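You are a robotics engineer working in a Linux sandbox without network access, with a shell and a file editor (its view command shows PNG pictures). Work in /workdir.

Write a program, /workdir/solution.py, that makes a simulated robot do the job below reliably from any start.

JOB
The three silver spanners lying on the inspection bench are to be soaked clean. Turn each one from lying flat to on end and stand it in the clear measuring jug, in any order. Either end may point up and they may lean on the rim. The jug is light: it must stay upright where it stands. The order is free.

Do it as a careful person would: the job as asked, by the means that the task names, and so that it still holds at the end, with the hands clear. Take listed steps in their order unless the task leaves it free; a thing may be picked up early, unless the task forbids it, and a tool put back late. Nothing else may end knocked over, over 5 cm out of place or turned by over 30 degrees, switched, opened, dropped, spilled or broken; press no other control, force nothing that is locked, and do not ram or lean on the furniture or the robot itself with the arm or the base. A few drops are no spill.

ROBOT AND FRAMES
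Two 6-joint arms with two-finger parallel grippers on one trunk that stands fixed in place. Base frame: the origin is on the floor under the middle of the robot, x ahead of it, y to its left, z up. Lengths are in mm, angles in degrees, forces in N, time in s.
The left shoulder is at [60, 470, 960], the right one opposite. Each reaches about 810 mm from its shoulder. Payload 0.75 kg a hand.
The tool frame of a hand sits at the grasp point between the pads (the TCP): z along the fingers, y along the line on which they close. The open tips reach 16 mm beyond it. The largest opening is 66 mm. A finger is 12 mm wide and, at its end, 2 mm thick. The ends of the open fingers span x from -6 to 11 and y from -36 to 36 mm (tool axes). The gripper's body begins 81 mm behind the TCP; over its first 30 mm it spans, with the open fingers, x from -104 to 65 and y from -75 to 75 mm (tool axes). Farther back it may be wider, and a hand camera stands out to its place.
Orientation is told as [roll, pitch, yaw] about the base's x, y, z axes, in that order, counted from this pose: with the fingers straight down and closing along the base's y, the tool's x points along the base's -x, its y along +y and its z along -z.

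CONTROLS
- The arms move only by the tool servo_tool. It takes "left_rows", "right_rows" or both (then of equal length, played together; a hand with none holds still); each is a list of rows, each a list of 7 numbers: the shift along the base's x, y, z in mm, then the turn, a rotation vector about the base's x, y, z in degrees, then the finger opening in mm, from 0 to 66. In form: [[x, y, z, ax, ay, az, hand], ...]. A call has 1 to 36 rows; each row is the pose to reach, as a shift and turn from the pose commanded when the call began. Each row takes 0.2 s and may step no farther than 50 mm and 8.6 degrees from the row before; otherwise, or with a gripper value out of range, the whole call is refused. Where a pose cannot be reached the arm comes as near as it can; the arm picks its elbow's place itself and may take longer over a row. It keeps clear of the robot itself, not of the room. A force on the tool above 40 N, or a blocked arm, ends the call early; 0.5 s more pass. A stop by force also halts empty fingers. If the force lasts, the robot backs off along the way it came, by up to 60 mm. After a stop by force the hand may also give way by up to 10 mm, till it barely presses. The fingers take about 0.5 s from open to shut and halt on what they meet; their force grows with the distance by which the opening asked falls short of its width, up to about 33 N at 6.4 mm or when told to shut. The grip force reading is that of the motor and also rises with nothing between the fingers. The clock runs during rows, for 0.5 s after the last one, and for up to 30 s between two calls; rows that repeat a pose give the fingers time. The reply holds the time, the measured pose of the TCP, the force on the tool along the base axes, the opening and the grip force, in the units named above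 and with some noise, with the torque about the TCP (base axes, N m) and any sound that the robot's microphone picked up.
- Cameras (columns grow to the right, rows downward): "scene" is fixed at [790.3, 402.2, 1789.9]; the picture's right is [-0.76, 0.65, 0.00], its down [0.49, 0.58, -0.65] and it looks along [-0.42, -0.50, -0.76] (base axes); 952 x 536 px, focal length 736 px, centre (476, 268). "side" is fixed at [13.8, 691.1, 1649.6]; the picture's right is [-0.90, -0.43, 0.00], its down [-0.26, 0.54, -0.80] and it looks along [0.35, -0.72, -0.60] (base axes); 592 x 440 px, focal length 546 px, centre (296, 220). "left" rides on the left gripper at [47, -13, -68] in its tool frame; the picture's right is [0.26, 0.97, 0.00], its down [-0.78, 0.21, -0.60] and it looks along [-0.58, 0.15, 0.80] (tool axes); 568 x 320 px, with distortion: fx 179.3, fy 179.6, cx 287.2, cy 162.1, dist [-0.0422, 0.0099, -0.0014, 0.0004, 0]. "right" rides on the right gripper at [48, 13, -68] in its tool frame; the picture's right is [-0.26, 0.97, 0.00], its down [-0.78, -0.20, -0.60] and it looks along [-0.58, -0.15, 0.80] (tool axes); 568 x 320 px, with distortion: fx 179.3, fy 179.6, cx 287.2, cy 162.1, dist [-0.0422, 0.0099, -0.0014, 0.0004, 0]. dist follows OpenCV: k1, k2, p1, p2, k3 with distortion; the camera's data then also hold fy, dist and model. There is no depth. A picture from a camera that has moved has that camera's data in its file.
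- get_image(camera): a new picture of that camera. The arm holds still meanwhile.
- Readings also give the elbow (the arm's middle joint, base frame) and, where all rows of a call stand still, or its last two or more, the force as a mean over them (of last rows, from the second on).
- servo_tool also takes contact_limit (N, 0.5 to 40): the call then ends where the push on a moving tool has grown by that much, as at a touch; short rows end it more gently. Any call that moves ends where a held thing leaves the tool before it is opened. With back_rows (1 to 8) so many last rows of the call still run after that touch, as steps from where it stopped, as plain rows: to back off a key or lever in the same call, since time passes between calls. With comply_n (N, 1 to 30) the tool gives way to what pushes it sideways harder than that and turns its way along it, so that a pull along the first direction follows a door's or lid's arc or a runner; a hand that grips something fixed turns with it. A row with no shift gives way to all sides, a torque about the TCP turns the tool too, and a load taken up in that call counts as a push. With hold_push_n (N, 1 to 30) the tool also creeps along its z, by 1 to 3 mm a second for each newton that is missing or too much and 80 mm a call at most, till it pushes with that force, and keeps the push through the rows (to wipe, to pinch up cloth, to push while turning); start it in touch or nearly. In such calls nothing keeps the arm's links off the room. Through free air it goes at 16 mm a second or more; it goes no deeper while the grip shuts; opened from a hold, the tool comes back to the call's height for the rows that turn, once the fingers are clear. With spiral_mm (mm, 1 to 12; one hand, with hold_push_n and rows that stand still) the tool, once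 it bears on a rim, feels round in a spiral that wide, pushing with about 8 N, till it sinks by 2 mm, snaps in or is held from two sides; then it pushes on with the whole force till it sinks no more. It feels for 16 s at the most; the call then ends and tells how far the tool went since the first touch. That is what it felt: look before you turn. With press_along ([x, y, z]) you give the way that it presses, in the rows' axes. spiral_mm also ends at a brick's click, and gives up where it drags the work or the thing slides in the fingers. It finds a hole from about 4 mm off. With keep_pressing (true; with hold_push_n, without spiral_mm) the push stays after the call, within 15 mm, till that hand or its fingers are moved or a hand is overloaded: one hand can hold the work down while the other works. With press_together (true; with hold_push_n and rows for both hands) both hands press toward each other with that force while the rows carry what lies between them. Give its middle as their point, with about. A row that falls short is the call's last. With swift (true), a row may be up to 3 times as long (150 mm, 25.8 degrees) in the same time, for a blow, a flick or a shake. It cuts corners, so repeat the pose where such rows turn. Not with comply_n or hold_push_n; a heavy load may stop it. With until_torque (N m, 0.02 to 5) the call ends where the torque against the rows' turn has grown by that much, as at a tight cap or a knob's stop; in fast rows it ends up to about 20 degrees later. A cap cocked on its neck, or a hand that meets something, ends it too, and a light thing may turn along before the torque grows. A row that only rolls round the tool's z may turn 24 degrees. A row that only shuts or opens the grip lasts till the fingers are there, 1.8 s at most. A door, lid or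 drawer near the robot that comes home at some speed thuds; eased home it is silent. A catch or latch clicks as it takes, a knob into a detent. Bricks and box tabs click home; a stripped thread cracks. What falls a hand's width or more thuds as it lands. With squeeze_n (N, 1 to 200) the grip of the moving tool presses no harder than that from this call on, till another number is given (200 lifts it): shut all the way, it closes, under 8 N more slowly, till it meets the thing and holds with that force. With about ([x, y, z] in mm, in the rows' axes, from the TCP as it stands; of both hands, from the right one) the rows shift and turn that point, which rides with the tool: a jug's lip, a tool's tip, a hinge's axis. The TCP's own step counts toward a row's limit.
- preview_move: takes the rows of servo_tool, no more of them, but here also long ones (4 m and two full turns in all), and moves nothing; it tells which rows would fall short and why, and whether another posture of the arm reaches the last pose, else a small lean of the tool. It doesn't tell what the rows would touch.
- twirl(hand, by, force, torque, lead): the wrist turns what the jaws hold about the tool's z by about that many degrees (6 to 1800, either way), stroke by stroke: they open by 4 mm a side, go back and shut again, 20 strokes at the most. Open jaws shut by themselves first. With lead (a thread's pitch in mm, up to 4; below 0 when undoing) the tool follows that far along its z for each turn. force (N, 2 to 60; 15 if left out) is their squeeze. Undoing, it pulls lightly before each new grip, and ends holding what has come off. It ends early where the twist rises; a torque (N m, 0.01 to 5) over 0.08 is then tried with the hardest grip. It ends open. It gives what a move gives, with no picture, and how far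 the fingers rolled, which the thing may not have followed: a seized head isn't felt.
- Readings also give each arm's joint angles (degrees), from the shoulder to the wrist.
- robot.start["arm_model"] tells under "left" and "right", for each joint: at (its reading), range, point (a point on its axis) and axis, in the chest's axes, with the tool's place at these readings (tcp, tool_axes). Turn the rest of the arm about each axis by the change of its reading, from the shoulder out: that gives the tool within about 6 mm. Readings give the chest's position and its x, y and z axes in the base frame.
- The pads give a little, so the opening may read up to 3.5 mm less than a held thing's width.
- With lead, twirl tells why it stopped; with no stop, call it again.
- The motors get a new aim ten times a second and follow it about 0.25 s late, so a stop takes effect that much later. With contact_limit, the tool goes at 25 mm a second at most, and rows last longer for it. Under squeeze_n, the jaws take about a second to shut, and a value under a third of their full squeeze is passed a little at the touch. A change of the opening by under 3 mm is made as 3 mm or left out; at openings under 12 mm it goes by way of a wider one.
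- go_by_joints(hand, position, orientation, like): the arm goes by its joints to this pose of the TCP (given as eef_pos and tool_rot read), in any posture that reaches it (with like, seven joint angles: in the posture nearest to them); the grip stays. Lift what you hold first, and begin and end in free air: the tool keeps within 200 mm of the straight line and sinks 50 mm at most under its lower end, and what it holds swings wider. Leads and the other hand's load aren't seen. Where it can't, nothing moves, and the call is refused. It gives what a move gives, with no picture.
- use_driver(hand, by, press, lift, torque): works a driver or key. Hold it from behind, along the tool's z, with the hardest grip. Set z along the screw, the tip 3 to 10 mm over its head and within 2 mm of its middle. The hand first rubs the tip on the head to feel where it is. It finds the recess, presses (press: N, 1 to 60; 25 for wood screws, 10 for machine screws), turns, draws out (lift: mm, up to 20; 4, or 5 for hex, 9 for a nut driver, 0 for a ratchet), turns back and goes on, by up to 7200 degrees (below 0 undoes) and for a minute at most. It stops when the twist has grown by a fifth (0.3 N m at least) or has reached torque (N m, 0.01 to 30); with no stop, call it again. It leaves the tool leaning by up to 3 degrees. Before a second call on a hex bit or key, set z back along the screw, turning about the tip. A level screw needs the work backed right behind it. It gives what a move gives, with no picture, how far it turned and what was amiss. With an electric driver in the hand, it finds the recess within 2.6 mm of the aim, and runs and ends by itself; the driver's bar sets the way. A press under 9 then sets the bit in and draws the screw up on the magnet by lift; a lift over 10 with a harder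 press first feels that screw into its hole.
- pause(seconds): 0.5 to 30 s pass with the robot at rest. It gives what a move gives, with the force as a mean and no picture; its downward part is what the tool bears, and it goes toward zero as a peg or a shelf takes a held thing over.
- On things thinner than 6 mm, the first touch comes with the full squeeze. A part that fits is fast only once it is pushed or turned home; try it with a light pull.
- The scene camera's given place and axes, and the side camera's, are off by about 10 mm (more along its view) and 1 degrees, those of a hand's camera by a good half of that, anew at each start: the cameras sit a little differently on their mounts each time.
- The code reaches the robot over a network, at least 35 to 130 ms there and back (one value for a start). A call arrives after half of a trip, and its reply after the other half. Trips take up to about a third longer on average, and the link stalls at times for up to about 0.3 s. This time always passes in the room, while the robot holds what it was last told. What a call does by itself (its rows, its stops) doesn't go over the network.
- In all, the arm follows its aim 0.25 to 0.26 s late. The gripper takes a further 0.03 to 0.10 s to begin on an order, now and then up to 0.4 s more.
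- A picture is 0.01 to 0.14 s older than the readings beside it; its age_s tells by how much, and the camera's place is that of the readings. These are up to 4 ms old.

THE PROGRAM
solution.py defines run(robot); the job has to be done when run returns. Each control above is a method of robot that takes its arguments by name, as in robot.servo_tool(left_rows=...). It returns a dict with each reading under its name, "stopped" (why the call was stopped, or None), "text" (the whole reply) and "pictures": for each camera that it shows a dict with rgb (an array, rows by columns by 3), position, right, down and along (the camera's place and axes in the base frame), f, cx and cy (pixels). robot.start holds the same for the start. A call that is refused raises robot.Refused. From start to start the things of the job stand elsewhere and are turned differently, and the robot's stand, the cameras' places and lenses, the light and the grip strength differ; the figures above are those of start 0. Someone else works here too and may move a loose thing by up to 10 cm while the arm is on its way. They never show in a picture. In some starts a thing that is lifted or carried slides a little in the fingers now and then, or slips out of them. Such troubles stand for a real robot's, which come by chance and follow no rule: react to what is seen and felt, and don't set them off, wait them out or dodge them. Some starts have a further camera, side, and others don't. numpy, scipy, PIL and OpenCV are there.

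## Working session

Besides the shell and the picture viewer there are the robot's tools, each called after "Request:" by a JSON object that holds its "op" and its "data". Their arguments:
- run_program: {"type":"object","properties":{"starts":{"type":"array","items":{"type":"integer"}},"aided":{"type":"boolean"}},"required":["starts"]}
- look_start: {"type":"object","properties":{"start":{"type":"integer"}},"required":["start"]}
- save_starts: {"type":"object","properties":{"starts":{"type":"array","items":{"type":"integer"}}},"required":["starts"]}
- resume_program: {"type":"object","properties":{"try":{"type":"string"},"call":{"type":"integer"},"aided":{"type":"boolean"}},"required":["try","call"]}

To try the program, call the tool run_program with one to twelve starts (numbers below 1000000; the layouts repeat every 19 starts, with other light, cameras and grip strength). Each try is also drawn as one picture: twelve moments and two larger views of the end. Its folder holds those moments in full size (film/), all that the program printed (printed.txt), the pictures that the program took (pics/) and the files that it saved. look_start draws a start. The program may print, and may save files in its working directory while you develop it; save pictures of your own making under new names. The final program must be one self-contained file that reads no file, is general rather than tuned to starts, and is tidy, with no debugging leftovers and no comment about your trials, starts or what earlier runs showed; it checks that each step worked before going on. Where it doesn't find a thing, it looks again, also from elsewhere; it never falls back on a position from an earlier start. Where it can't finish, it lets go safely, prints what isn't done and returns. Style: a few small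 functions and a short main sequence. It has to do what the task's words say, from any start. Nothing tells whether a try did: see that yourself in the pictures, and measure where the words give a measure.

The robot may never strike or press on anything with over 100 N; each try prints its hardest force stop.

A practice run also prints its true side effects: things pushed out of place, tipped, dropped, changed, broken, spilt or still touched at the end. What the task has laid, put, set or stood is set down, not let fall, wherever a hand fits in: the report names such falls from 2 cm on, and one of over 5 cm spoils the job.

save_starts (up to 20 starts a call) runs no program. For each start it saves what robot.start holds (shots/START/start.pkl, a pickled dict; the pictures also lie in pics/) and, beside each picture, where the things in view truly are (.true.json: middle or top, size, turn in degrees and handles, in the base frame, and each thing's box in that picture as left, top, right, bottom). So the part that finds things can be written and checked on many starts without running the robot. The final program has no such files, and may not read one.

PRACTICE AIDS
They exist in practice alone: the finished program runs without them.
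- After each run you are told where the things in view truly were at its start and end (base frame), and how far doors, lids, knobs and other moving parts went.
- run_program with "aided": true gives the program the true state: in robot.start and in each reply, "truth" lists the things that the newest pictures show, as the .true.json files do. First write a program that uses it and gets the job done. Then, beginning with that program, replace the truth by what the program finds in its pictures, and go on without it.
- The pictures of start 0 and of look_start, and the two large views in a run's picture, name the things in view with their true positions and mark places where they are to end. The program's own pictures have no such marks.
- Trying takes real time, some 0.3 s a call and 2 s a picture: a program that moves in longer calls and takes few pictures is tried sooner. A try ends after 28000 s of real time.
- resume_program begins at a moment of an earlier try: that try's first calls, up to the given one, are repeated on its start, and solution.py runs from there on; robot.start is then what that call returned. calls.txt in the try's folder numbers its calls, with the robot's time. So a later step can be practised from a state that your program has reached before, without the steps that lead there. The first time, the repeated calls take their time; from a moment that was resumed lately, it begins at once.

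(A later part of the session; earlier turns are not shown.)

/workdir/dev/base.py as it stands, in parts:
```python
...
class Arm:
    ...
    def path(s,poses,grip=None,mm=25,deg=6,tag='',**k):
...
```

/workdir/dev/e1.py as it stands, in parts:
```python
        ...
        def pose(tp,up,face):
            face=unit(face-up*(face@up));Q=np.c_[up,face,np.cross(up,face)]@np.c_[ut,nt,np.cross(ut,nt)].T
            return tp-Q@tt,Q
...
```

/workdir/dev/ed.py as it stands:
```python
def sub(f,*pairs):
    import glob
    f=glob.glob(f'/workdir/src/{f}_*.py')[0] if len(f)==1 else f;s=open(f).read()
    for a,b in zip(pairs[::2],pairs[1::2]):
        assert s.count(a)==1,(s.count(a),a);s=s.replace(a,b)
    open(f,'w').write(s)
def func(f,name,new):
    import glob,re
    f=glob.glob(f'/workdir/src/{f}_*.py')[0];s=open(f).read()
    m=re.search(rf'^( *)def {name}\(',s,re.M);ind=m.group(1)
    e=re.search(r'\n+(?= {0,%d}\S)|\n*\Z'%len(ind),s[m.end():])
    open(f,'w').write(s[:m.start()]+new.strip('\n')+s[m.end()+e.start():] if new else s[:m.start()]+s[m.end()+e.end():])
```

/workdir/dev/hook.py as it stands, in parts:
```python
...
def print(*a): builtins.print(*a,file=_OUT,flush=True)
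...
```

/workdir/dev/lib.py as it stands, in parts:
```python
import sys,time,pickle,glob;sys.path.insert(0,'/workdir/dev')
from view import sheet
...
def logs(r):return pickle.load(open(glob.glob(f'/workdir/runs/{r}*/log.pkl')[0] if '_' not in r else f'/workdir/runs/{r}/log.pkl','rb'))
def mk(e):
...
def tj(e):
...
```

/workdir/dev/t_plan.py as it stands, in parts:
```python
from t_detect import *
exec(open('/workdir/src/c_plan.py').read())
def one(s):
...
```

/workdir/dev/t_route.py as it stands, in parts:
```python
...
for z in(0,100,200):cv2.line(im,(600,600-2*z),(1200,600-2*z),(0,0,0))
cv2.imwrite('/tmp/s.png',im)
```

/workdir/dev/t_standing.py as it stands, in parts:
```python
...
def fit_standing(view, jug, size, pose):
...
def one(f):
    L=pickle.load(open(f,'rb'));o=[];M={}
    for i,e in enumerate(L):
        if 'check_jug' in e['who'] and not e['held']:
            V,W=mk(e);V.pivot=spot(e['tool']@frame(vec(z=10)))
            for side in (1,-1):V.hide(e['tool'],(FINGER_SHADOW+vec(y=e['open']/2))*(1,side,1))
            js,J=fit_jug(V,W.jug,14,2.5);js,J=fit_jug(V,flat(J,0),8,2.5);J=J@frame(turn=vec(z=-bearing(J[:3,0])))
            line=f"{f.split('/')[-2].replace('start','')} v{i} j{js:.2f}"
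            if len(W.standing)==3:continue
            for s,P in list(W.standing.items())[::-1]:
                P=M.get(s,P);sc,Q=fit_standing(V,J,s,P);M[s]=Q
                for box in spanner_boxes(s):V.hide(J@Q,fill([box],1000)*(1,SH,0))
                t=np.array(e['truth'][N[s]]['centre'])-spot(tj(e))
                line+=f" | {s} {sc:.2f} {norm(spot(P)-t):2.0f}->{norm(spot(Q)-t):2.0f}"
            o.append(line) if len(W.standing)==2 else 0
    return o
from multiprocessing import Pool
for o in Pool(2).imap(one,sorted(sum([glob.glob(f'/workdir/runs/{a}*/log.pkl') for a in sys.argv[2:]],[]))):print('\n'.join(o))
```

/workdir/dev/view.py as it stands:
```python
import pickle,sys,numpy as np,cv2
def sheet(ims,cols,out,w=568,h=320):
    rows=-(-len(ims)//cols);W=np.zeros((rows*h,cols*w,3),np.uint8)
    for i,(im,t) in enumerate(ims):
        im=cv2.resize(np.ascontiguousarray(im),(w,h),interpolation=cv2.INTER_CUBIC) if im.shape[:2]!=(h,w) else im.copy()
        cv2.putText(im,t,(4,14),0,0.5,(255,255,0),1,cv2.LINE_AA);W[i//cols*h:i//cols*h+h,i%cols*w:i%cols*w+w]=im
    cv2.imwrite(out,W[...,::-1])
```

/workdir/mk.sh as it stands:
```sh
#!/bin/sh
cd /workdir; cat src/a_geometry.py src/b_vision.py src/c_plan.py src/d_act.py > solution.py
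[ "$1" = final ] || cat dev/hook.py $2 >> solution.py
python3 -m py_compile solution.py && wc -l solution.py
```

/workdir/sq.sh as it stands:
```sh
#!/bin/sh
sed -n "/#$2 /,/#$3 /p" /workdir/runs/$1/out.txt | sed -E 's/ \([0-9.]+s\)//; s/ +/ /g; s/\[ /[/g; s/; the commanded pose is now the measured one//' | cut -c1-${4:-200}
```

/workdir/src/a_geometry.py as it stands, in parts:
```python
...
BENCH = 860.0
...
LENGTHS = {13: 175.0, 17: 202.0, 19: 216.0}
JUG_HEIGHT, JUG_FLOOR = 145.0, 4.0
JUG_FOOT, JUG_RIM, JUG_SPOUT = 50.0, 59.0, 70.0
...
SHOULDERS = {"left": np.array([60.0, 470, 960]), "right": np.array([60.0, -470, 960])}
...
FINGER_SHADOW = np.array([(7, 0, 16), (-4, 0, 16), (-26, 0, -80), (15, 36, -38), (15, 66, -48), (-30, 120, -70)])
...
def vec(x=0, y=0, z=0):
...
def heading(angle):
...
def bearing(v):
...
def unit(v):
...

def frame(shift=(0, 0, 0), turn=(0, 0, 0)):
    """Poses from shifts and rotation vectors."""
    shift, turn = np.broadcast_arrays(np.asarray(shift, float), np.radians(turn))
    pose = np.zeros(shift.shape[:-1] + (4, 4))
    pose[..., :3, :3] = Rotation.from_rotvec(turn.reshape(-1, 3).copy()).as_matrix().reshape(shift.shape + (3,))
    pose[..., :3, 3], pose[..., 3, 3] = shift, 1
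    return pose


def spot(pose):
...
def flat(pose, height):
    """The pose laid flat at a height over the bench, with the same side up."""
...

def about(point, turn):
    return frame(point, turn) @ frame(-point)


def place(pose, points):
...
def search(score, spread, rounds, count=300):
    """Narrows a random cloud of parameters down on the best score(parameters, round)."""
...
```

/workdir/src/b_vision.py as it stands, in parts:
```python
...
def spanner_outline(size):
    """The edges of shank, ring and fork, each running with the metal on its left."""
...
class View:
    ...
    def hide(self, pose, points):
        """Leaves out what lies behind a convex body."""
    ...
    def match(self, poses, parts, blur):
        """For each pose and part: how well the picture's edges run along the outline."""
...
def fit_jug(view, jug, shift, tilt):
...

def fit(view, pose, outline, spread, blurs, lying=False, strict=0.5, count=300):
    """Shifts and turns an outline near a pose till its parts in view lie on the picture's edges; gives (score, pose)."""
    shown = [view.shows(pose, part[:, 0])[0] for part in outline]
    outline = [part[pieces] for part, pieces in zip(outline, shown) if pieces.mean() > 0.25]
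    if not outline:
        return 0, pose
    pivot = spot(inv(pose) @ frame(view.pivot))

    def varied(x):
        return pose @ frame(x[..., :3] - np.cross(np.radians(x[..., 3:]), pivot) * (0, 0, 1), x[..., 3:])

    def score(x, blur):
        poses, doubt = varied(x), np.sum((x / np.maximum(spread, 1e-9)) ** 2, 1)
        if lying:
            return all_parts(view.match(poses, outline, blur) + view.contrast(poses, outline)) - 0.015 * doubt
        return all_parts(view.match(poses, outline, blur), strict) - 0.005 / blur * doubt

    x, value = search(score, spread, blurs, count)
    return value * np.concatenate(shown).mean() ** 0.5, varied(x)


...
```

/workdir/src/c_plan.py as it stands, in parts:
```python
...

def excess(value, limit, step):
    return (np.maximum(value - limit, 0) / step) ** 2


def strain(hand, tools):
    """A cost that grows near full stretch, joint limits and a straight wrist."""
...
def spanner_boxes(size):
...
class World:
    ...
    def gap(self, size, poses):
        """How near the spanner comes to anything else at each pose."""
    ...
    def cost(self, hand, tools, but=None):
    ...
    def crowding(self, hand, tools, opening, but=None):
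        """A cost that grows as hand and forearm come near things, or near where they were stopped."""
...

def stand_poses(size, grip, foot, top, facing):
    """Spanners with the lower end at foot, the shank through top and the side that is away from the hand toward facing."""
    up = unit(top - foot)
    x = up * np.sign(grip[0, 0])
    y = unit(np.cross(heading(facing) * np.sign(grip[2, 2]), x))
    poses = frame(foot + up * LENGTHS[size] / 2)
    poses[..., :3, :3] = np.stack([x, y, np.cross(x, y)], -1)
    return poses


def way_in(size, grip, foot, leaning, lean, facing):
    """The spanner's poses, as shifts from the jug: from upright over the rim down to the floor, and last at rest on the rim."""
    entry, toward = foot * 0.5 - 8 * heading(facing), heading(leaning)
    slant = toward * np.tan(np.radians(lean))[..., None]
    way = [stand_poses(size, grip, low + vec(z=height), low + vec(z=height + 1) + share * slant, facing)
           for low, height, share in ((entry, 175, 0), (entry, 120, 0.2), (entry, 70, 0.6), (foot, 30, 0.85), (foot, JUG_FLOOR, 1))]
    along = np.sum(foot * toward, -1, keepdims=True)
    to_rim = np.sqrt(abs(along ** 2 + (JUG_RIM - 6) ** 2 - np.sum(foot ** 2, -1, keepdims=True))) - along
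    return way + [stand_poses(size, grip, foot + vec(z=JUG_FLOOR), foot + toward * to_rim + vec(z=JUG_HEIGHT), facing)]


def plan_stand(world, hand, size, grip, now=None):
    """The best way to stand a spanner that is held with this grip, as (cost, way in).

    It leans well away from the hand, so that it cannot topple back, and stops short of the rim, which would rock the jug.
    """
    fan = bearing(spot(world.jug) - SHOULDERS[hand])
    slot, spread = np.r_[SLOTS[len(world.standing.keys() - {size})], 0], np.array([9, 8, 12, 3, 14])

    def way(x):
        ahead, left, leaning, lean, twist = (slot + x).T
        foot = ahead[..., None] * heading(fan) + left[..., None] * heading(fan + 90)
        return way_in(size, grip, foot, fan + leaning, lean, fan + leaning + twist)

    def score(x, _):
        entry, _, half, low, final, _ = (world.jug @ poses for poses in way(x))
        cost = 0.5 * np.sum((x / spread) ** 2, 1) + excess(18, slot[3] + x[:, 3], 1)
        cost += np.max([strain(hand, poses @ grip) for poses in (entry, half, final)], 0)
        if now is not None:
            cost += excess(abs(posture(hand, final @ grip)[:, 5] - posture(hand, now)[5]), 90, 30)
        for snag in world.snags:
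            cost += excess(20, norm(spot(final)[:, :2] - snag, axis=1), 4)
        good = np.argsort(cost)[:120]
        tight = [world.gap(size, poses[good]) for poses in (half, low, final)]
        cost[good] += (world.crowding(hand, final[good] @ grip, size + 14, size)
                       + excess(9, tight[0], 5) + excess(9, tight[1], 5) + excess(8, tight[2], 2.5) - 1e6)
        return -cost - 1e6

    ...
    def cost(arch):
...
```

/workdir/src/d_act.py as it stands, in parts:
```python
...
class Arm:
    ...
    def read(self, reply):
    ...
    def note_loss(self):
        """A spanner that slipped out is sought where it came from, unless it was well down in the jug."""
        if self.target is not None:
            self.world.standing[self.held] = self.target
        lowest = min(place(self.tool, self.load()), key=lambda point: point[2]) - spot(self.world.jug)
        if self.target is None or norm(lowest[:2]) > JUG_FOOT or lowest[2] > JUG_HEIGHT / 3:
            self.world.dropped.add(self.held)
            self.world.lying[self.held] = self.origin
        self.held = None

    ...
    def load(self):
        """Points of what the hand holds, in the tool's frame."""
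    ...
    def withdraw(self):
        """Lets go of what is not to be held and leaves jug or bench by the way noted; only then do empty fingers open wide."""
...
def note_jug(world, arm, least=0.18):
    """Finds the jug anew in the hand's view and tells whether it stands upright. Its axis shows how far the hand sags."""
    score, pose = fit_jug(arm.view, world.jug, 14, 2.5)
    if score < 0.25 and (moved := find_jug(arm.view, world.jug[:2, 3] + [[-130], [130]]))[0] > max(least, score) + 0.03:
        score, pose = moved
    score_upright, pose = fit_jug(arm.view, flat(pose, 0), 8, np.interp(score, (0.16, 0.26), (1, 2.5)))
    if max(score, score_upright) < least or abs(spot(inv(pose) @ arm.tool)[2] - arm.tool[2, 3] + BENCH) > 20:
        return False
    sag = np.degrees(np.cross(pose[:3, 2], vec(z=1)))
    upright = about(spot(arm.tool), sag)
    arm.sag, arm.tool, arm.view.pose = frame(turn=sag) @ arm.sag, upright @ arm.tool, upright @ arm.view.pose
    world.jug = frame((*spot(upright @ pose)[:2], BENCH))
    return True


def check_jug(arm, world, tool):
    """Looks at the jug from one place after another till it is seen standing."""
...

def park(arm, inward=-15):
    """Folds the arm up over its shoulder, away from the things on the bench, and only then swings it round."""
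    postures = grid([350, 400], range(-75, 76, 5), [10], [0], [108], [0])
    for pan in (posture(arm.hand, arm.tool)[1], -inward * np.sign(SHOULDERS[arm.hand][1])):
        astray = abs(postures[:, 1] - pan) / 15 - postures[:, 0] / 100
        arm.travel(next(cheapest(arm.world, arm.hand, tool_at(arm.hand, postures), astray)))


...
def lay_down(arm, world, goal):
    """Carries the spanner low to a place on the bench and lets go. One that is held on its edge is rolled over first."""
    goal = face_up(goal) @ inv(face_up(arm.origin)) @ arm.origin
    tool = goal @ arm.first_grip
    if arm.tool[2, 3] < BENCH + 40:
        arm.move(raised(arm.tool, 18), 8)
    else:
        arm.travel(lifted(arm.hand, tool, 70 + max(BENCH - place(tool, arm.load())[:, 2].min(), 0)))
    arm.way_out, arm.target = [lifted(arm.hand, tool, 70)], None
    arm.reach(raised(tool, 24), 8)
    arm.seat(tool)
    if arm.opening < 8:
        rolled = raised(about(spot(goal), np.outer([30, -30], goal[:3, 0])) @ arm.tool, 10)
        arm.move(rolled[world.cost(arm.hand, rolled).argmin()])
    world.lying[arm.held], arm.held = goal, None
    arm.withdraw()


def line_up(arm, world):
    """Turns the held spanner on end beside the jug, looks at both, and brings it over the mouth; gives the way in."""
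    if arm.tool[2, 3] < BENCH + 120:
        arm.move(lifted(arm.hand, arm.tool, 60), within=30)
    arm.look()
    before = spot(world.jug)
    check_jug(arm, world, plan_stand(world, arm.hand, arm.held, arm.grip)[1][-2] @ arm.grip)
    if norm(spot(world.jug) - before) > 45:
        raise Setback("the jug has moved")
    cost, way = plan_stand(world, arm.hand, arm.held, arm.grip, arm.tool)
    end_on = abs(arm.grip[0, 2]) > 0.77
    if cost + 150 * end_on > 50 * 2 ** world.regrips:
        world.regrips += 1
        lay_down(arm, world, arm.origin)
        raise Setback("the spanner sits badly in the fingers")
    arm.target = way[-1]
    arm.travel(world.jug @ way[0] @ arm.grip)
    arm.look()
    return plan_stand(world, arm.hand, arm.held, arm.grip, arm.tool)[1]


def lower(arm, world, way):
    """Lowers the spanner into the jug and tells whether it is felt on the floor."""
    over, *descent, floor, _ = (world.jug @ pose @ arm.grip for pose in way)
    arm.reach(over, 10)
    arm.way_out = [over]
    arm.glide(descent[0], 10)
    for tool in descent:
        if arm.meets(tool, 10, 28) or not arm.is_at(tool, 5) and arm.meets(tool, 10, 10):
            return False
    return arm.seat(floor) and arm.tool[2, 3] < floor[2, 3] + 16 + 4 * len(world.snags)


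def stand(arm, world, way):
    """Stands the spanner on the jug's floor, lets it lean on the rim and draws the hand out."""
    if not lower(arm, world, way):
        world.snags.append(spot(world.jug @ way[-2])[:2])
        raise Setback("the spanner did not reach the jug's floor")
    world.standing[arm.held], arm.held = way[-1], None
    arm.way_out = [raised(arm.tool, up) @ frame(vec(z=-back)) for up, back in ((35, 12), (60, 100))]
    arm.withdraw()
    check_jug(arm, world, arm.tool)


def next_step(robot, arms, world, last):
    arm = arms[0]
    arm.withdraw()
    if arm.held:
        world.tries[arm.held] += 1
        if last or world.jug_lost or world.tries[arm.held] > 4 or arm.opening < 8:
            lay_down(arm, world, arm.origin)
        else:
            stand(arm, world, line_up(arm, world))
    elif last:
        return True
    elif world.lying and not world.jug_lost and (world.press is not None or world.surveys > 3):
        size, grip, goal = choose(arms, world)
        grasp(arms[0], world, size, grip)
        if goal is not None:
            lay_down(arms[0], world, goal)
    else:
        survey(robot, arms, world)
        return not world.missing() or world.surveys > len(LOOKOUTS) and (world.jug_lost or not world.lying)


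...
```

```bash
cd /workdir; cat > /tmp/e.py <<'E'
import sys;sys.path.insert(0,'/workdir/dev')
from ed import *
func('c','stand_poses','')
func('c','way_in','''
def way_in(size, grip, foot, leaning, lean, facing):
    """The spanner's poses, as shifts from the jug: from upright over the rim down to the floor, and last at rest on the rim."""
    entry, slant = foot * 0.5 - 8 * heading(facing), heading(leaning) * np.tan(np.radians(lean))[..., None]
    end, facing = np.sign(grip[0, 0]), facing + 180 * (grip[2, 2] < 0)
    stations = (entry, 175, 0), (entry, 120, 0.2), (entry, 70, 0.6), (foot, 30, 0.85), (foot, JUG_FLOOR, 1)
    way = [on_end(size, end, low + vec(z=height), vec(z=1) + share * slant, facing) for low, height, share in stations]
    return way + [at_rest(size, end, foot, leaning, facing)]
''')
sub('a','''def about(point, turn):''','''def on_end(size, end, foot, up, facing):
    """Spanners with the fork (end 1) or the ring (end -1) toward up, the other end at foot and their z toward facing."""
    x = unit(up) * end
    y = unit(np.cross(heading(facing), x))
    poses = frame(foot + unit(up) * LENGTHS[size] / 2)
    poses[..., :3, :3] = np.stack([x, y, np.cross(x, y)], -1)
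    return poses


def at_rest(size, end, foot, leaning, facing):
    """Spanners that stand on the jug's floor and lean on its rim, as shifts from the jug."""
    along = np.sum(foot * heading(leaning), -1, keepdims=True)
    to_rim = np.sqrt(abs(along ** 2 + (JUG_RIM - 6) ** 2 - np.sum(foot ** 2, -1, keepdims=True))) - along
    return on_end(size, end, foot + vec(z=JUG_FLOOR), heading(leaning) * to_rim + vec(z=JUG_HEIGHT - JUG_FLOOR), facing)


def about(point, turn):''')
sub('b','''def fit(view, pose, outline''','''def fit_standing(view, size, pose, jug):
    """Fits a spanner that leans in the jug, where its foot may have slid; gives (score, shift from the jug)."""
    end, outline, spread = np.sign(pose[2, 0]), spanner_outline(size), np.array([16, 16, 16, 20])
    foot = spot(pose @ frame(vec(-end * LENGTHS[size] / 2))) * (1, 1, 0)

    def varied(x, y, swing, twist):
        return at_rest(size, end, foot + vec(x, y), bearing(end * pose[:3, 0]) + swing, bearing(pose[:3, 2]) + swing + twist)

    def score(x, blur):
        doubt = 0.005 / blur * np.sum((x / spread) ** 2, 1) + excess(norm(foot[:2] + x[:, :2], axis=1), JUG_FOOT - 6, 20)
        return view.match(jug @ varied(*x.T), outline, blur).mean(1) - doubt

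    x, value = search(score, spread, (3, 2, 2, 1.5, 1.5, 1, 1, 1), 500)
    return value, varied(*x)


def fit(view, pose, outline''')
func('c','excess','')
sub('a','''def frame(shift''','''def excess(value, limit, step):
    return (np.maximum(value - limit, 0) / step) ** 2


def frame(shift''')
sub('d','''    arm.sag, arm.tool, arm.view.pose = frame(turn=sag) @ arm.sag, upright @ arm.tool, upright @ arm.view.pose
    world.jug = frame((*spot(upright @ pose)[:2], BENCH))
''','''    world.jug = frame((*spot(upright @ pose)[:2], BENCH))
    arm.sag, arm.tool = frame(turn=sag) @ arm.sag, upright @ arm.tool
    arm.view.pose = frame(spot(world.jug - upright @ pose)) @ upright @ arm.view.pose
''','''    arm.withdraw()
    check_jug(arm, world, arm.tool)
''','''    arm.withdraw()
''','''def park(arm''','''def check_standing(arm, world):
    """Looks whether the jug still stands, and how the spanner that went in last has come to rest."""
    (size, pose), arm.target = arm.target, None
    check_jug(arm, world, arm.tool)
    score, seen = fit_standing(arm.view, size, pose, world.jug)
    if score > 0.18:
        world.standing[size] = seen


def park(arm''',
'''            self.world.standing[self.held] = self.target
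''','''            self.world.standing.update([self.target])
''','''    arm.target = way[-1]
''','''    arm.target = arm.held, way[-1]
''','''    elif last:
        return True
''','''    elif last:
        return True
    elif arm.target:
        check_standing(arm, world)
''',"floor[2, 3] + 16 + 4 * len(world.snags)","floor[2, 3] + 8.5 + 5 * len(world.snags)")
E
python3 /tmp/e.py; ./mk.sh; cd dev; cat > t_slot.py <<'E'
from lib import *
if len(sys.argv)>2:exec(open(sys.argv[2]).read())
def one(f):
    L=pickle.load(open(f,'rb'));o=[];M={};done=set()
    for i,e in enumerate(L):
        V,W=mk(e)
        if 'check_jug' in e['who'] and not e['held']:
            V.pivot=spot(e['tool']@frame(vec(z=10)))
            for side in (1,-1):V.hide(e['tool'],(FINGER_SHADOW+vec(y=e['open']/2))*(1,side,1))
            js,J=fit_jug(V,W.jug,14,2.5);js,J=fit_jug(V,flat(J,0),8,2.5);J=J@frame(turn=vec(z=-bearing(J[:3,0])))
            s,P=list(W.standing.items())[-1];M[s]=fit_standing(V,s,P,J)[1]
        if '_seat' in e['who'] and W.standing and e['held'] not in done:
            s=e['held'];done.add(s);W.standing.update(M);c,way=plan_stand(W,e['hand'],s,e['grip'],e['tool'])
            fan=bearing(spot(W.jug)-SHOULDERS[e['hand']]);R=frame(turn=vec(z=-fan));im=np.full((200,200,3),255,np.uint8)
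            px=lambda p:np.int32(np.c_[100-p[:,1]*1.3,125-p[:,0]*1.3])
            for r in (47,57):cv2.circle(im,(100,125),int(r*1.3),(150,150,150),1)
            for n,P,col in [(n,P,(0,0,255)) for n,P in W.standing.items()]+[(s,way[-2],(255,0,0))]:
                for part in spanner_outline(n):
                    for seg in part:cv2.polylines(im,[px(place(R@P,seg))],False,col,1,cv2.LINE_AA)
            o.append((im,f"{f.split('/')[-2].replace('start','')} {e['hand'][0]} c{c:.0f}"))
    return o
from multiprocessing import Pool
ims=sum(Pool(2).map(one,sorted(sum([glob.glob(f'/workdir/runs/{a}*/log.pkl') for a in sys.argv[1].split(',')],[]))),[])
for im,t in ims:cv2.putText(im,t,(2,12),0,0.45,(0,0,0))
ims=[im for im,t in ims];ims+=[ims[0]*0]*(-len(ims)%7)
cv2.imwrite('/tmp/s.png',np.vstack([np.hstack(ims[i:i+7]) for i in range(0,len(ims),7)])[...,::-1])
E
export OMP_NUM_THREADS=1 OPENBLAS_NUM_THREADS=1; python3 t_slot.py 031,026
```

```text
1181 solution.py
```

View /tmp/s.png

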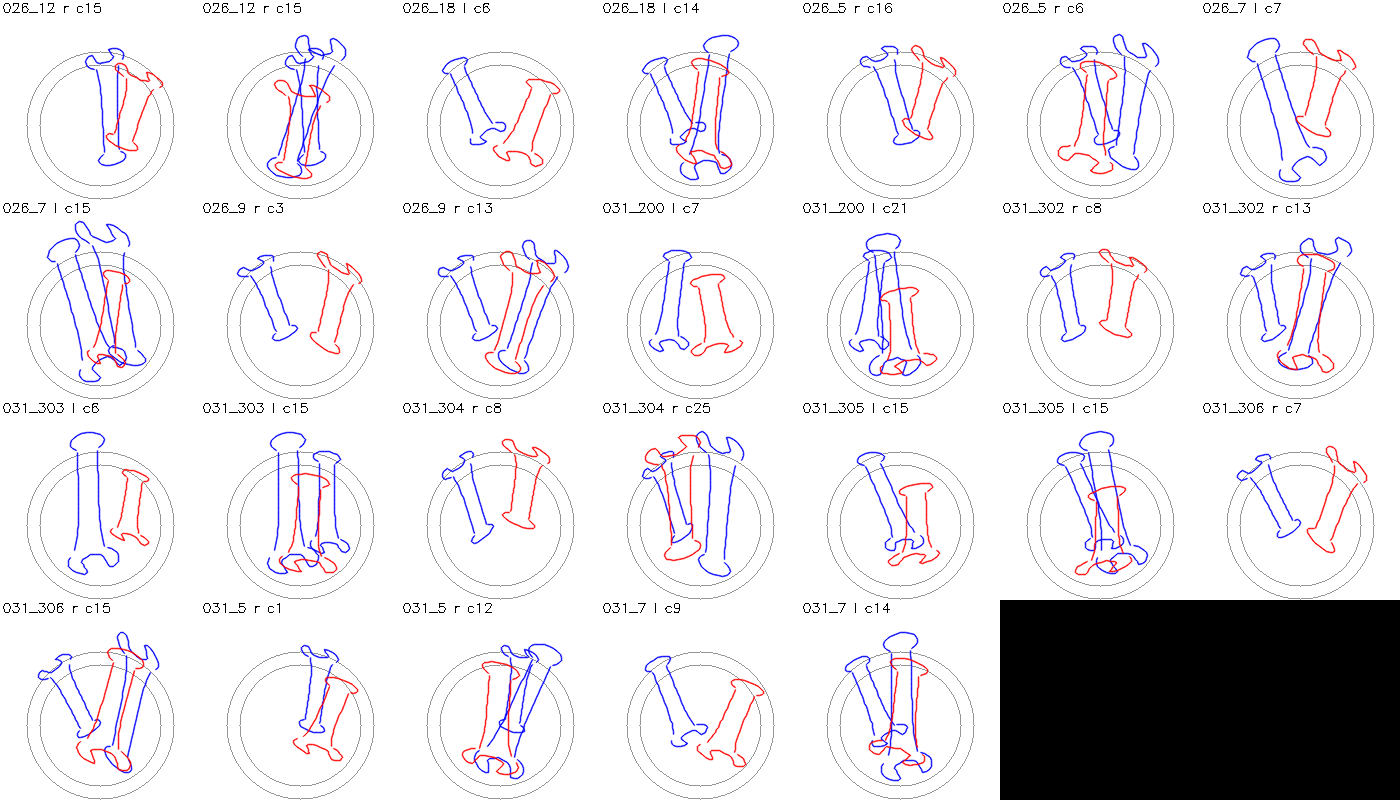

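```bash
cd /workdir; cat > /tmp/e.py <<'E'
import sys;sys.path.insert(0,'/workdir/dev')
from ed import *
sub('c','''        tight = [world.gap(size, poses[good]) for poses in (half, low, final)]
        cost[good] += (world.crowding(hand, final[good] @ grip, size + 14, size)
                       + excess(9, tight[0], 5) + excess(9, tight[1], 5) + excess(8, tight[2], 2.5) - 1e6)
''','''        tight = [world.gap(size, poses[good]) for poses in (half, low, final)]
        cost[good] += (world.crowding(hand, final[good] @ grip, size + 14, size)
                       + excess(9, tight[0], 5) + excess(9, tight[1], 5) + excess(8, tight[2], 3) - 1e6)
''','''        for snag in world.snags:
            cost += excess(20, norm(spot(final)[:, :2] - snag, axis=1), 4)
''','''        feet = foot_of(size, final)
        cost += excess(norm(feet - spot(world.jug), axis=1), 31, 3)
        for other, pose in [*world.standing.items(), *world.snags]:
            apart = (feet - foot_of(other, world.jug @ pose)) @ pose[:3, :3]
            cost += excess(1, norm(apart / (15, 34, 17), axis=1), 0.14)
''','np.array([9, 8, 12, 3, 14])','np.array([10, 14, 13, 3, 14])')
sub('a','''def about(point, turn):''','''def foot_of(size, pose):
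    return spot(pose) - pose[..., :3, 0] * np.sign(pose[..., 2, :1]) * LENGTHS[size] / 2


def about(point, turn):''')
sub('b',"spot(pose @ frame(vec(-end * LENGTHS[size] / 2))) * (1, 1, 0)","foot_of(size, pose) * (1, 1, 0)")
sub('d',"world.snags.append(spot(world.jug @ way[-2])[:2])","world.snags.append((arm.held, way[-2]))")
E
python3 /tmp/e.py; ./mk.sh; cd dev; export OMP_NUM_THREADS=1 OPENBLAS_NUM_THREADS=1; python3 t_slot.py 031,026
```

```text
1188 solution.py
```

View /tmp/s.png

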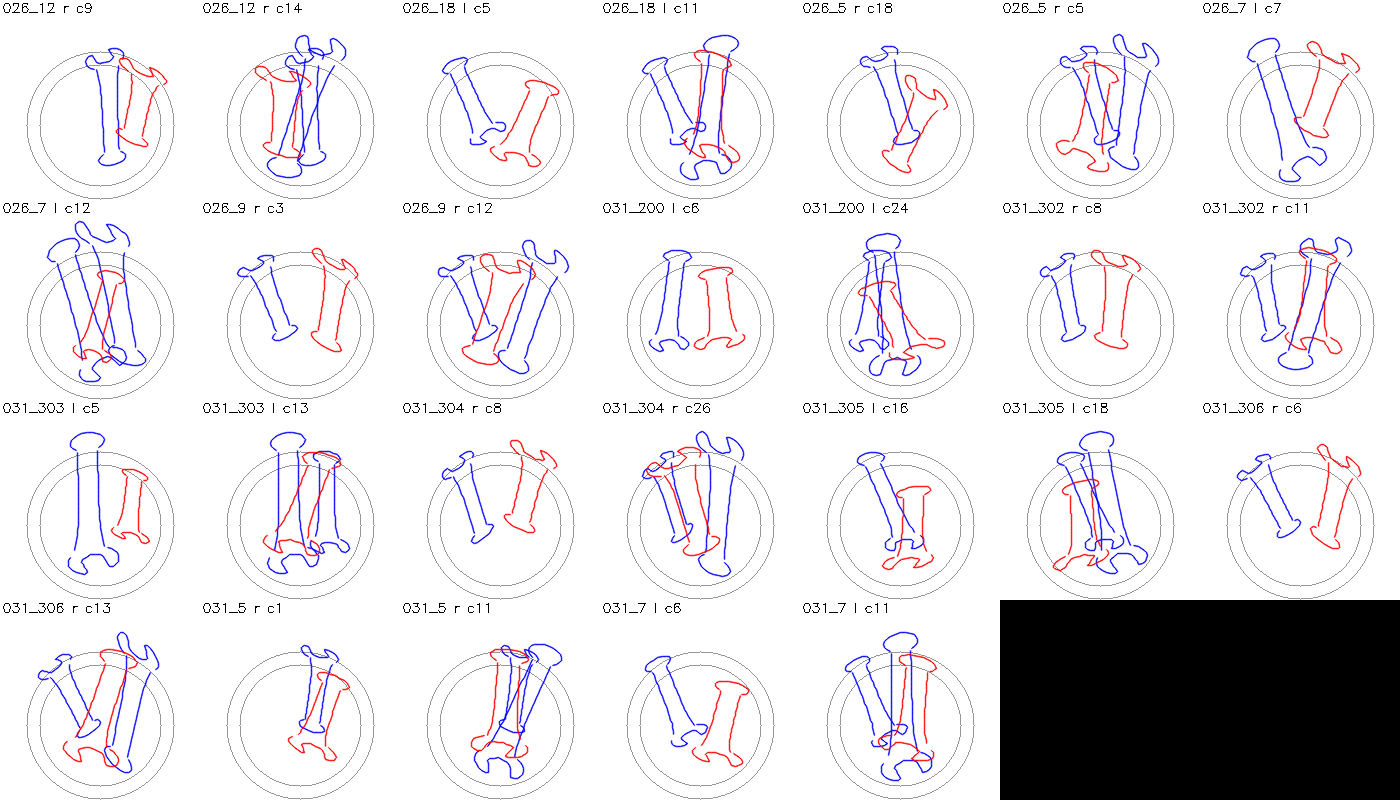

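```bash
cd /workdir; cat > /tmp/e.py <<'E'
import sys;sys.path.insert(0,'/workdir/dev')
from ed import *
sub('c','''            apart = (feet - foot_of(other, world.jug @ pose)) @ pose[:3, :3]
            cost += excess(1, norm(apart / (15, 34, 17), axis=1), 0.14)
''','''            lane = frame(foot_of(other, pose), vec(z=bearing(pose[:3, 0] * pose[2, 0])))
            ahead, aside, _ = place(inv(lane), feet).T
            cost += excess(1, np.hypot(np.minimum(ahead, 0) / 19, aside / 33), 0.14)
''','''        feet = foot_of(size, final)
        cost += excess(norm(feet - spot(world.jug), axis=1), 31, 3)
''','''        feet = foot_of(size, final) - spot(world.jug)
        cost += excess(norm(feet, axis=1), 30, 2.5)
''')
E
python3 /tmp/e.py; ./mk.sh; cd dev; export OMP_NUM_THREADS=1 OPENBLAS_NUM_THREADS=1; python3 t_slot.py 031,026
```

```text
1189 solution.py
```

View /tmp/s.png

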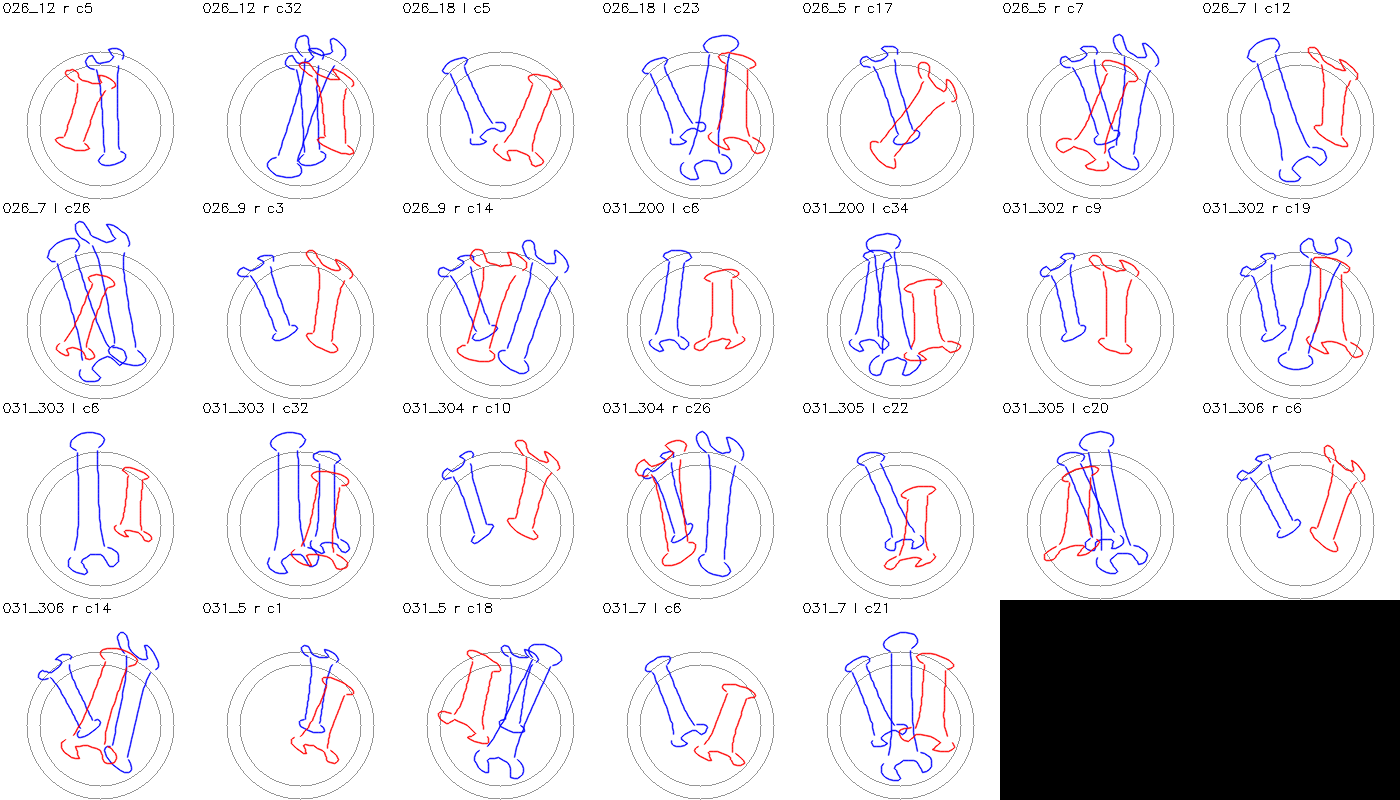

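```bash
cd /workdir; cat > /tmp/e.py <<'E'
import sys;sys.path.insert(0,'/workdir/dev')
from ed import *
import re
s=open('/workdir/src/c_plan.py').read()
a=s.index("        feet = foot_of(size, final)");b=s.index("        good = np.argsort(cost)[:120]")
open('/workdir/src/c_plan.py','w').write(s[:a]+s[b:])
sub('c','''def plan_stand(''','''def footing(world, size, poses):
    """A cost that grows as the lower head comes near the jug's wall, or down on a thick ring or where it was held up before."""
    feet, half_width = foot_of(size, poses) - spot(world.jug), spanner_boxes(size)[0 if poses[0, 2, 0] > 0 else 2][1][1]
    cost = sum(excess(norm(feet + side * poses[:, :3, 1], axis=1), JUG_FOOT - 10, 2) for side in (half_width, -half_width))
    for other, pose in [item for item in world.standing.items() if item[0] != size and item[1][2, 0] > 0] + world.snags:
        ahead, aside, _ = place(inv(frame(foot_of(other, pose), vec(z=bearing(pose[:3, 0] * pose[2, 0])))), feet).T
        cost += excess(1, np.hypot(np.minimum(ahead, 0) / 19, aside / 33), 0.17)
    return cost


def plan_stand(''',"+ excess(18, slot[3] + x[:, 3], 1)","+ excess(18, slot[3] + x[:, 3], 1) + footing(world, size, final)",
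"""excess(9, tight[0], 5) + excess(9, tight[1], 5) + excess(8, tight[2], 3)""","""excess(9, tight[0], 4) + excess(9, tight[1], 4) + excess(8, tight[2], 3)""")
E
python3 /tmp/e.py; ./mk.sh; cd dev; export OMP_NUM_THREADS=1 OPENBLAS_NUM_THREADS=1; python3 t_slot.py 031,026
```

```text
1193 solution.py
```

View /tmp/s.png

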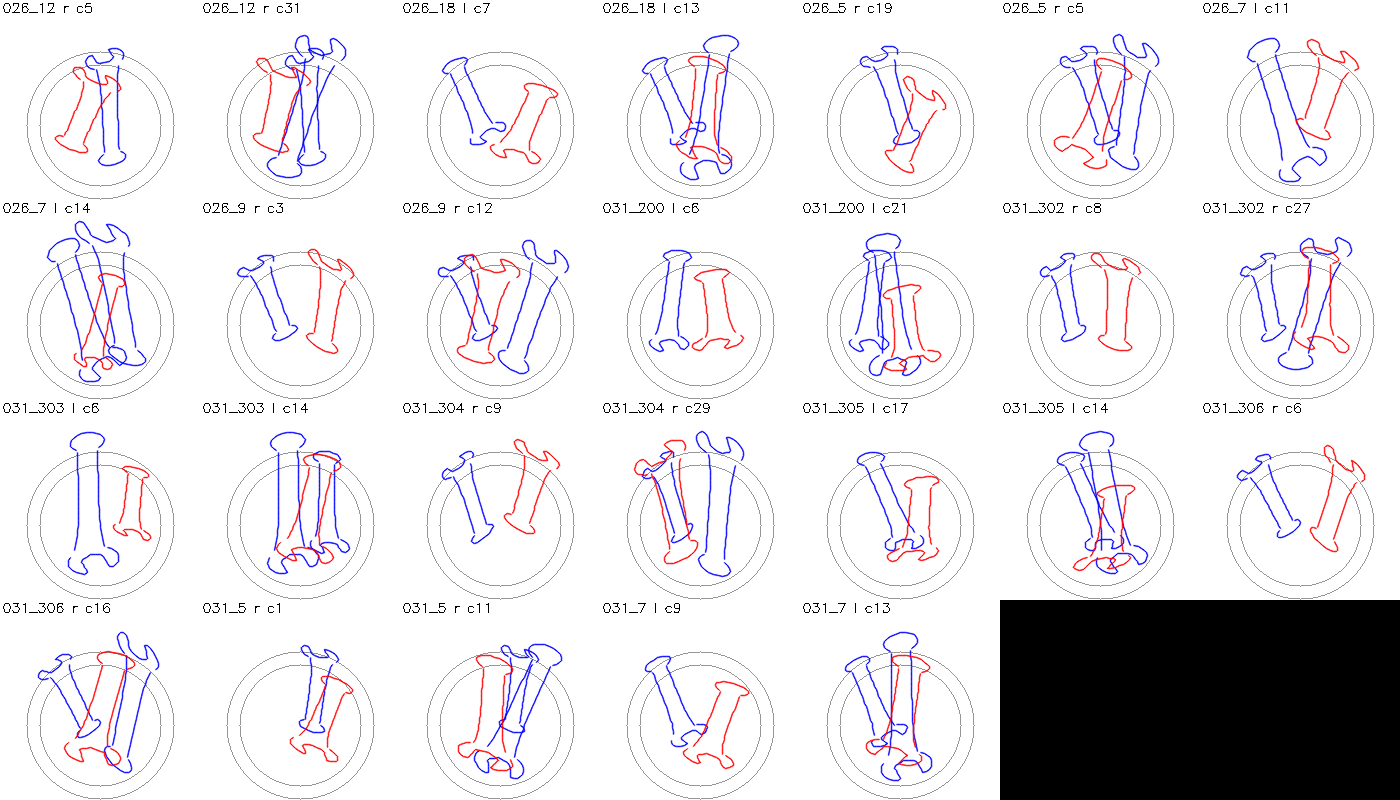

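```bash
cd /workdir; ./sq.sh 031_start5 172 186; for s in 302 303 5; do grep -B4 'has moved' runs/031_start$s/out.txt | sed -E 's/ +/ /g' | cut -c1-200; done; grep -E 'plan_pick|pinch|Trying|note_spanners|survey' runs/031_start200/out.txt | sed -E 's/ +/ /g; s/ \([0-9.]+s\)//' | cut -c1-190 | uniq | tail -42
```

```text
 #172 364s look_from/travel r n35 d[-41 -62 -227 -52 -6 141 42] p[227 -225 916] F[7 12 0] o41.9 
 #173 365s travel/reach r n3 d[1 0 6 -4 -12 -3 42] p[228 -222 928] F[2 3 2] o41.9 
 #174 366s look_from/set_jaws r n2 d[0 0 0 0 0 0 66] p[228 -222 927] F[0 3 1] o65.8 
 #175 pic right 
look: view 30 right q[293. 66. 58. -21. 49. 65.]
fit_lying: 0.74 shift [-4.5 -15.6 -3.1] turn [-1.1 0.6 3.9] err [0.9 19.8 -2.1]
fit_lying: 0.75 shift [-7.7 -1.4 3. ] turn [-0.9 -0.5 4.1] err [4. 20.2 4. ]
fit_lying: 0.67 shift [-4.2 -29.6 -2.5] turn [-0.7 0.8 3.6] err [0.5 19.6 -1.5]
 #176 369s straddle/reach r n8 d[86 32 -18 3 -15 4 42] p[311 -196 906] F[-7 -10 2] o41.9 
 #177 370s straddle/reach r n1 d[3 6 3 0 0 1 42] p[315 -190 909] F[-7 -9 0] o41.9 
 #178 371s straddle/reach r n3 d[-1 0 -16 0 0 0 42] p[317 -185 898] F[0 2 7] o41.9 
 #179 372s straddle/reach r n2 d[-3 -5 -5 -1 0 0 42] p[315 -189 893] F[1 2 5] o41.9 
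 #180 374s grasp/straddle r n6 d[-1 -1 -20 0 0 0 42] p[314 -189 883] F[-11 -8 23] o40.4 
 #181 375s grasp/straddle r n2 d[0 -1 -8 -1 1 0 42] p[315 -188 884] F[1 0 1] o41.9 stopped in row 2 (right hand): the force on the tool passed its limit at 40 N (the readings are from after the stop) 
Trying again: stopped in row 2 (right hand): the force on the tool passed its limit at 40 N (the readings are from after the stop)
 #182 377s withdraw/reach r n8 d[-1 -2 62 7 -6 0 42] p[315 -188 940] F[6 13 -2] o41.9 
plan_pick: right 19 tip[-46. 0. -6.] lean20 az180 side0 
 #183 388s look_from/travel r n33 d[63 18 165 75 30 -158 42] p[378 -171 1110] F[-16 -13 -13] o41.9 
 #184 390s travel/reach r n3 d[0 1 -5 -1 -13 -2 42] p[381 -166 1094] F[15 15 8] o41.9 
 #185 390s travel/reach r n1 d[-4 -3 11 1 -1 0 42] p[377 -169 1105] F[13 14 10] o41.9 
 #186 391s look_from/set_jaws r n2 d[0 0 0 0 0 0 66] p[377 -170 1105] F[11 13 7] o65.8 
look: view 3 right q[383. 43. 67. 19. 51. -62.] mount 0.42 [ 45.3 12. -56.7] (0.4s)
fit_lying: 0.19 shift [ -1.3 -21.7 -1.7] turn [-1.1 0.7 2.9] err [-50. -91.3 0.3] (0.1s)
fit_lying: 0.25 shift [-8.7 -7.4 3. ] turn [ 0.8 -0.1 2.8] err [-50.3 -84. 5. ] (0.1s)
fit_lying: 0.31 shift [ 8.2 31.2 2.5] turn [1.8 0.6 2.1] err [ 17.4 -95.2 4.5] (0.1s)
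Trying again: the spanner has moved
look: view 3 left q[310. -39. 62. -20. 49. 61.] mount 0.37 [ 44.5 -8.9 -69.6] (0.4s)
fit_lying: 0.18 shift [ 1.6 19.1 -1.2] turn [ 0.4 -0.4 4.4] err [-4.5 72.6 0.8] (0.1s)
fit_lying: 0.41 shift [-0.3 33.9 3.1] turn [ 1.7 -0.1 -1.6] err [24.4 75.2 5.1] (0.1s)
fit_lying: 0.13 shift [ 16.2 -23.8 -0.8] turn [ 0.5 -1.3 1.7] err [-60.9 56.4 1.2] (0.1s)
Trying again: the spanner has moved
look: view 3 right q[313. 57. 62. -8. 40. 20.] mount 0.20 [ 37.9 27.4 -62.8] (0.5s)
fit_lying: 0.36 shift [20.4 11.6 -9.8] turn [-2.3 1.5 -0.2] err [24.8 36.5 -7.8] (0.1s)
fit_lying: 0.23 shift [ 4.8 21. 2.6] turn [-0. -0.7 3.6] err [33.1 50.5 4.6] (0.1s)
fit_lying: 0.59 shift [13.2 19.6 13.4] turn [ 0.9 -2.7 4.6] err [45.1 25.3 15.4] (0.1s)
Trying again: the spanner has moved
plan_pick: left 17 tip[-46. 0. -6.] lean28 az180 side0
note_spanners: ->
note_spanners: 0.78/214 -> 19:[ 8.8 16.4 1. ] y-89
note_spanners: 0.91/223 -> 19:[6. 9.8 1. ] y-90
Trying again: the spanner is not where it was
plan_pick: left 19 tip[ 0. 0. -6.] lean20 az-170 side6 drag to [402. 61.1 866. ]
note_spanners: 0.76/220 -> 19:[3.8 8.1 1. ] y-88
plan_pick: left 19 tip[ 0. 0. -6.] lean20 az-170 side6 drag to [401.3 60.6 866. ]
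 #85 188s grasp/pinch l n12 d[0 0 0 0 0 0 0] p[439 62 879] F[ 4 -3 8] o18.8 [ninet [447 48 865] y-78 t2 z-2] [seven [399 79 871] y-105 t175 z-3]
plan_pick: left 19 tip[-46. 0. -6.] lean20 az180 side0
note_spanners: 0.75/223 -> 19:[ 1. 10.2 1. ] y-75
plan_pick: left 19 tip[-38. 0. -6.] lean28 az180 side0
 #109 237s grasp/pinch l n12 d[0 0 0 0 0 0 0] p[384 99 891] F[-5 1 8] o0.0 [ninet [404 52 865] y-78 t1 z-2] [seven [379 82 871] y-88 t176 z-2]
Trying again: the fingers missed the shank
plan_pick: left 19 tip[-38. 0. -6.] lean28 az180 side0
note_spanners: 0.65/227 -> 19:[ 3.5 15.4 1. ] y-79
plan_pick: left 19 tip[ 0. 0. -6.] lean20 az180 side0 drag to [349.7 60.1 866. ]
 #126 278s grasp/pinch l n12 d[0 0 0 0 0 0 0] p[402 70 888] F[-2 0 6] o0.0 [ninet [416 52 865] y-78 t1 z-2] [seven [394 87 871] y-91 t175 z-2]
Trying again: the fingers missed the shank
plan_pick: left 19 tip[ 0. 0. -6.] lean-0 az0 side0 drag to [348.1 58.8 866. ]
note_spanners: 0.89/213 -> 19:[ 3.7 10.1 1. ] y-76
plan_pick: left 19 tip[-46. 0. -6.] lean20 az180 side0
 #145 324s grasp/pinch l n12 d[0 0 0 0 0 0 0] p[403 93 891] F[-5 4 8] o0.0 [ninet [421 52 865] y-78 t1 z-2] [seven [401 91 871] y-94 t175 z-3]
Trying again: the fingers missed the shank
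plan_pick: left 19 tip[-46. 0. -6.] lean20 az180 side0
note_spanners: 0.74/219 -> 19:[ 2.5 14.9 1. ] y-77
plan_pick: left 19 tip[ 0. 0. -6.] lean20 az180 side0 drag to [354.5 60. 866. ]
 #162 362s grasp/pinch l n12 d[0 0 0 0 0 0 0] p[418 54 887] F[-8 2 7] o0.0 [ninet [433 53 865] y-78 t1 z-2] [seven [411 99 872] y-94 t174 z-3]
Trying again: the fingers missed the shank
plan_pick: left 19 tip[-38. 0. -6.] lean28 az180 side0
note_spanners: 0.84/219 0.80/206 0.62/225 -> 19:[7.2 5. 1. ] y-75 17:[ 9.9 2.5 -6. ] y-91F
plan_pick: left 17 tip[18. 0. -6.] lean-0 az12 side-6 drag to [379.4 61.2 866. ]
 #180 402s grasp/pinch l n12 d[0 0 0 0 0 0 0] p[411 86 884] F[0 1 9] o17.7 [ninet [435 55 865] y-69 t1 z-2] [seven [408 99 872] y-84 t174 z-2]
plan_pick: left 17 tip[-46. 0. -6.] lean28 az180 side0
note_spanners: 0.80/217 0.72/201 -> 19:[ 8.3 20.9 1. ] y-68 17:[10.5 20.3 1. ] y-76F
plan_pick: left 17 tip[-46. 0. -6.] lean20 az180 side0
 #205 457s grasp/pinch l n12 d[0 0 0 0 0 0 0] p[378 99 877] F[0 2 7] o16.1 [seven [387 55 865] y-79 t179 z-2]
plan_pick: left 19 tip[-46. 0. -6.] lean20 az180 side0
note_spanners: 0.92/219 -> 19:[ 6.9 11.1 1. ] y-68
plan_pick: left 19 tip[-46. 0. -6.] lean20 az180 side0
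 #247 540s grasp/pinch l n12 d[0 0 0 0 0 0 0] p[419 106 877] F[-2 2 7] o18.1 [ninet [439 55 865] y-70 t1 z-2]
note_spanners: ->
```

```bash
cd /workdir/dev; python3 - <<'E'
from lib import *
L=logs('031_start200')
print([(i,e['n']) for i,e in enumerate(L) if 'choose' in e['who']])
E
cd ..; ./sq.sh 031_start200 59 63; cd dev; python3 show.py 031_start200 13,18,21,27 1.3 raw
```

```text
[(2, 7), (10, 49), (13, 66), (14, 69), (15, 72), (16, 75), (19, 99), (22, 116), (25, 133), (28, 152), (31, 169), (34, 195), (42, 237)]
 #59 128s grasp/pinch l n12 d[0 0 0 0 0 0 0] p[380 93 877] F[-2 2 10] o16.1 [seven [384 49 865] y-89 t1 z-2]
 #60 131s withdraw/reach l n9 d[-1 1 69 -6 -5 0 0] p[378 96 920] F[13 -12 -4] o16.1 [seven [383 50 912] y-89 t5 z40]
 #61 132s withdraw/reach l n4 d[1 -1 26 -2 -2 0 0] p[378 96 940] F[0 -1 -11] o16.1 [seven [383 50 933] y-90 t7 z59]
 #62 134s next_step/line_up l n6 d[0 0 60 -5 -5 0 0] p[378 94 1001] F[-3 2 -1] o0.0 stopped in row 6 (left hand): the held thing left the tool [seven [402 79 871] y-107 t175 z-3]
Trying again: the spanner slipped out
 #63 136s withdraw/set_jaws l n2 d[0 0 0 0 0 0 42] p[379 94 1001] F[3 -2 2] o42.4 
```

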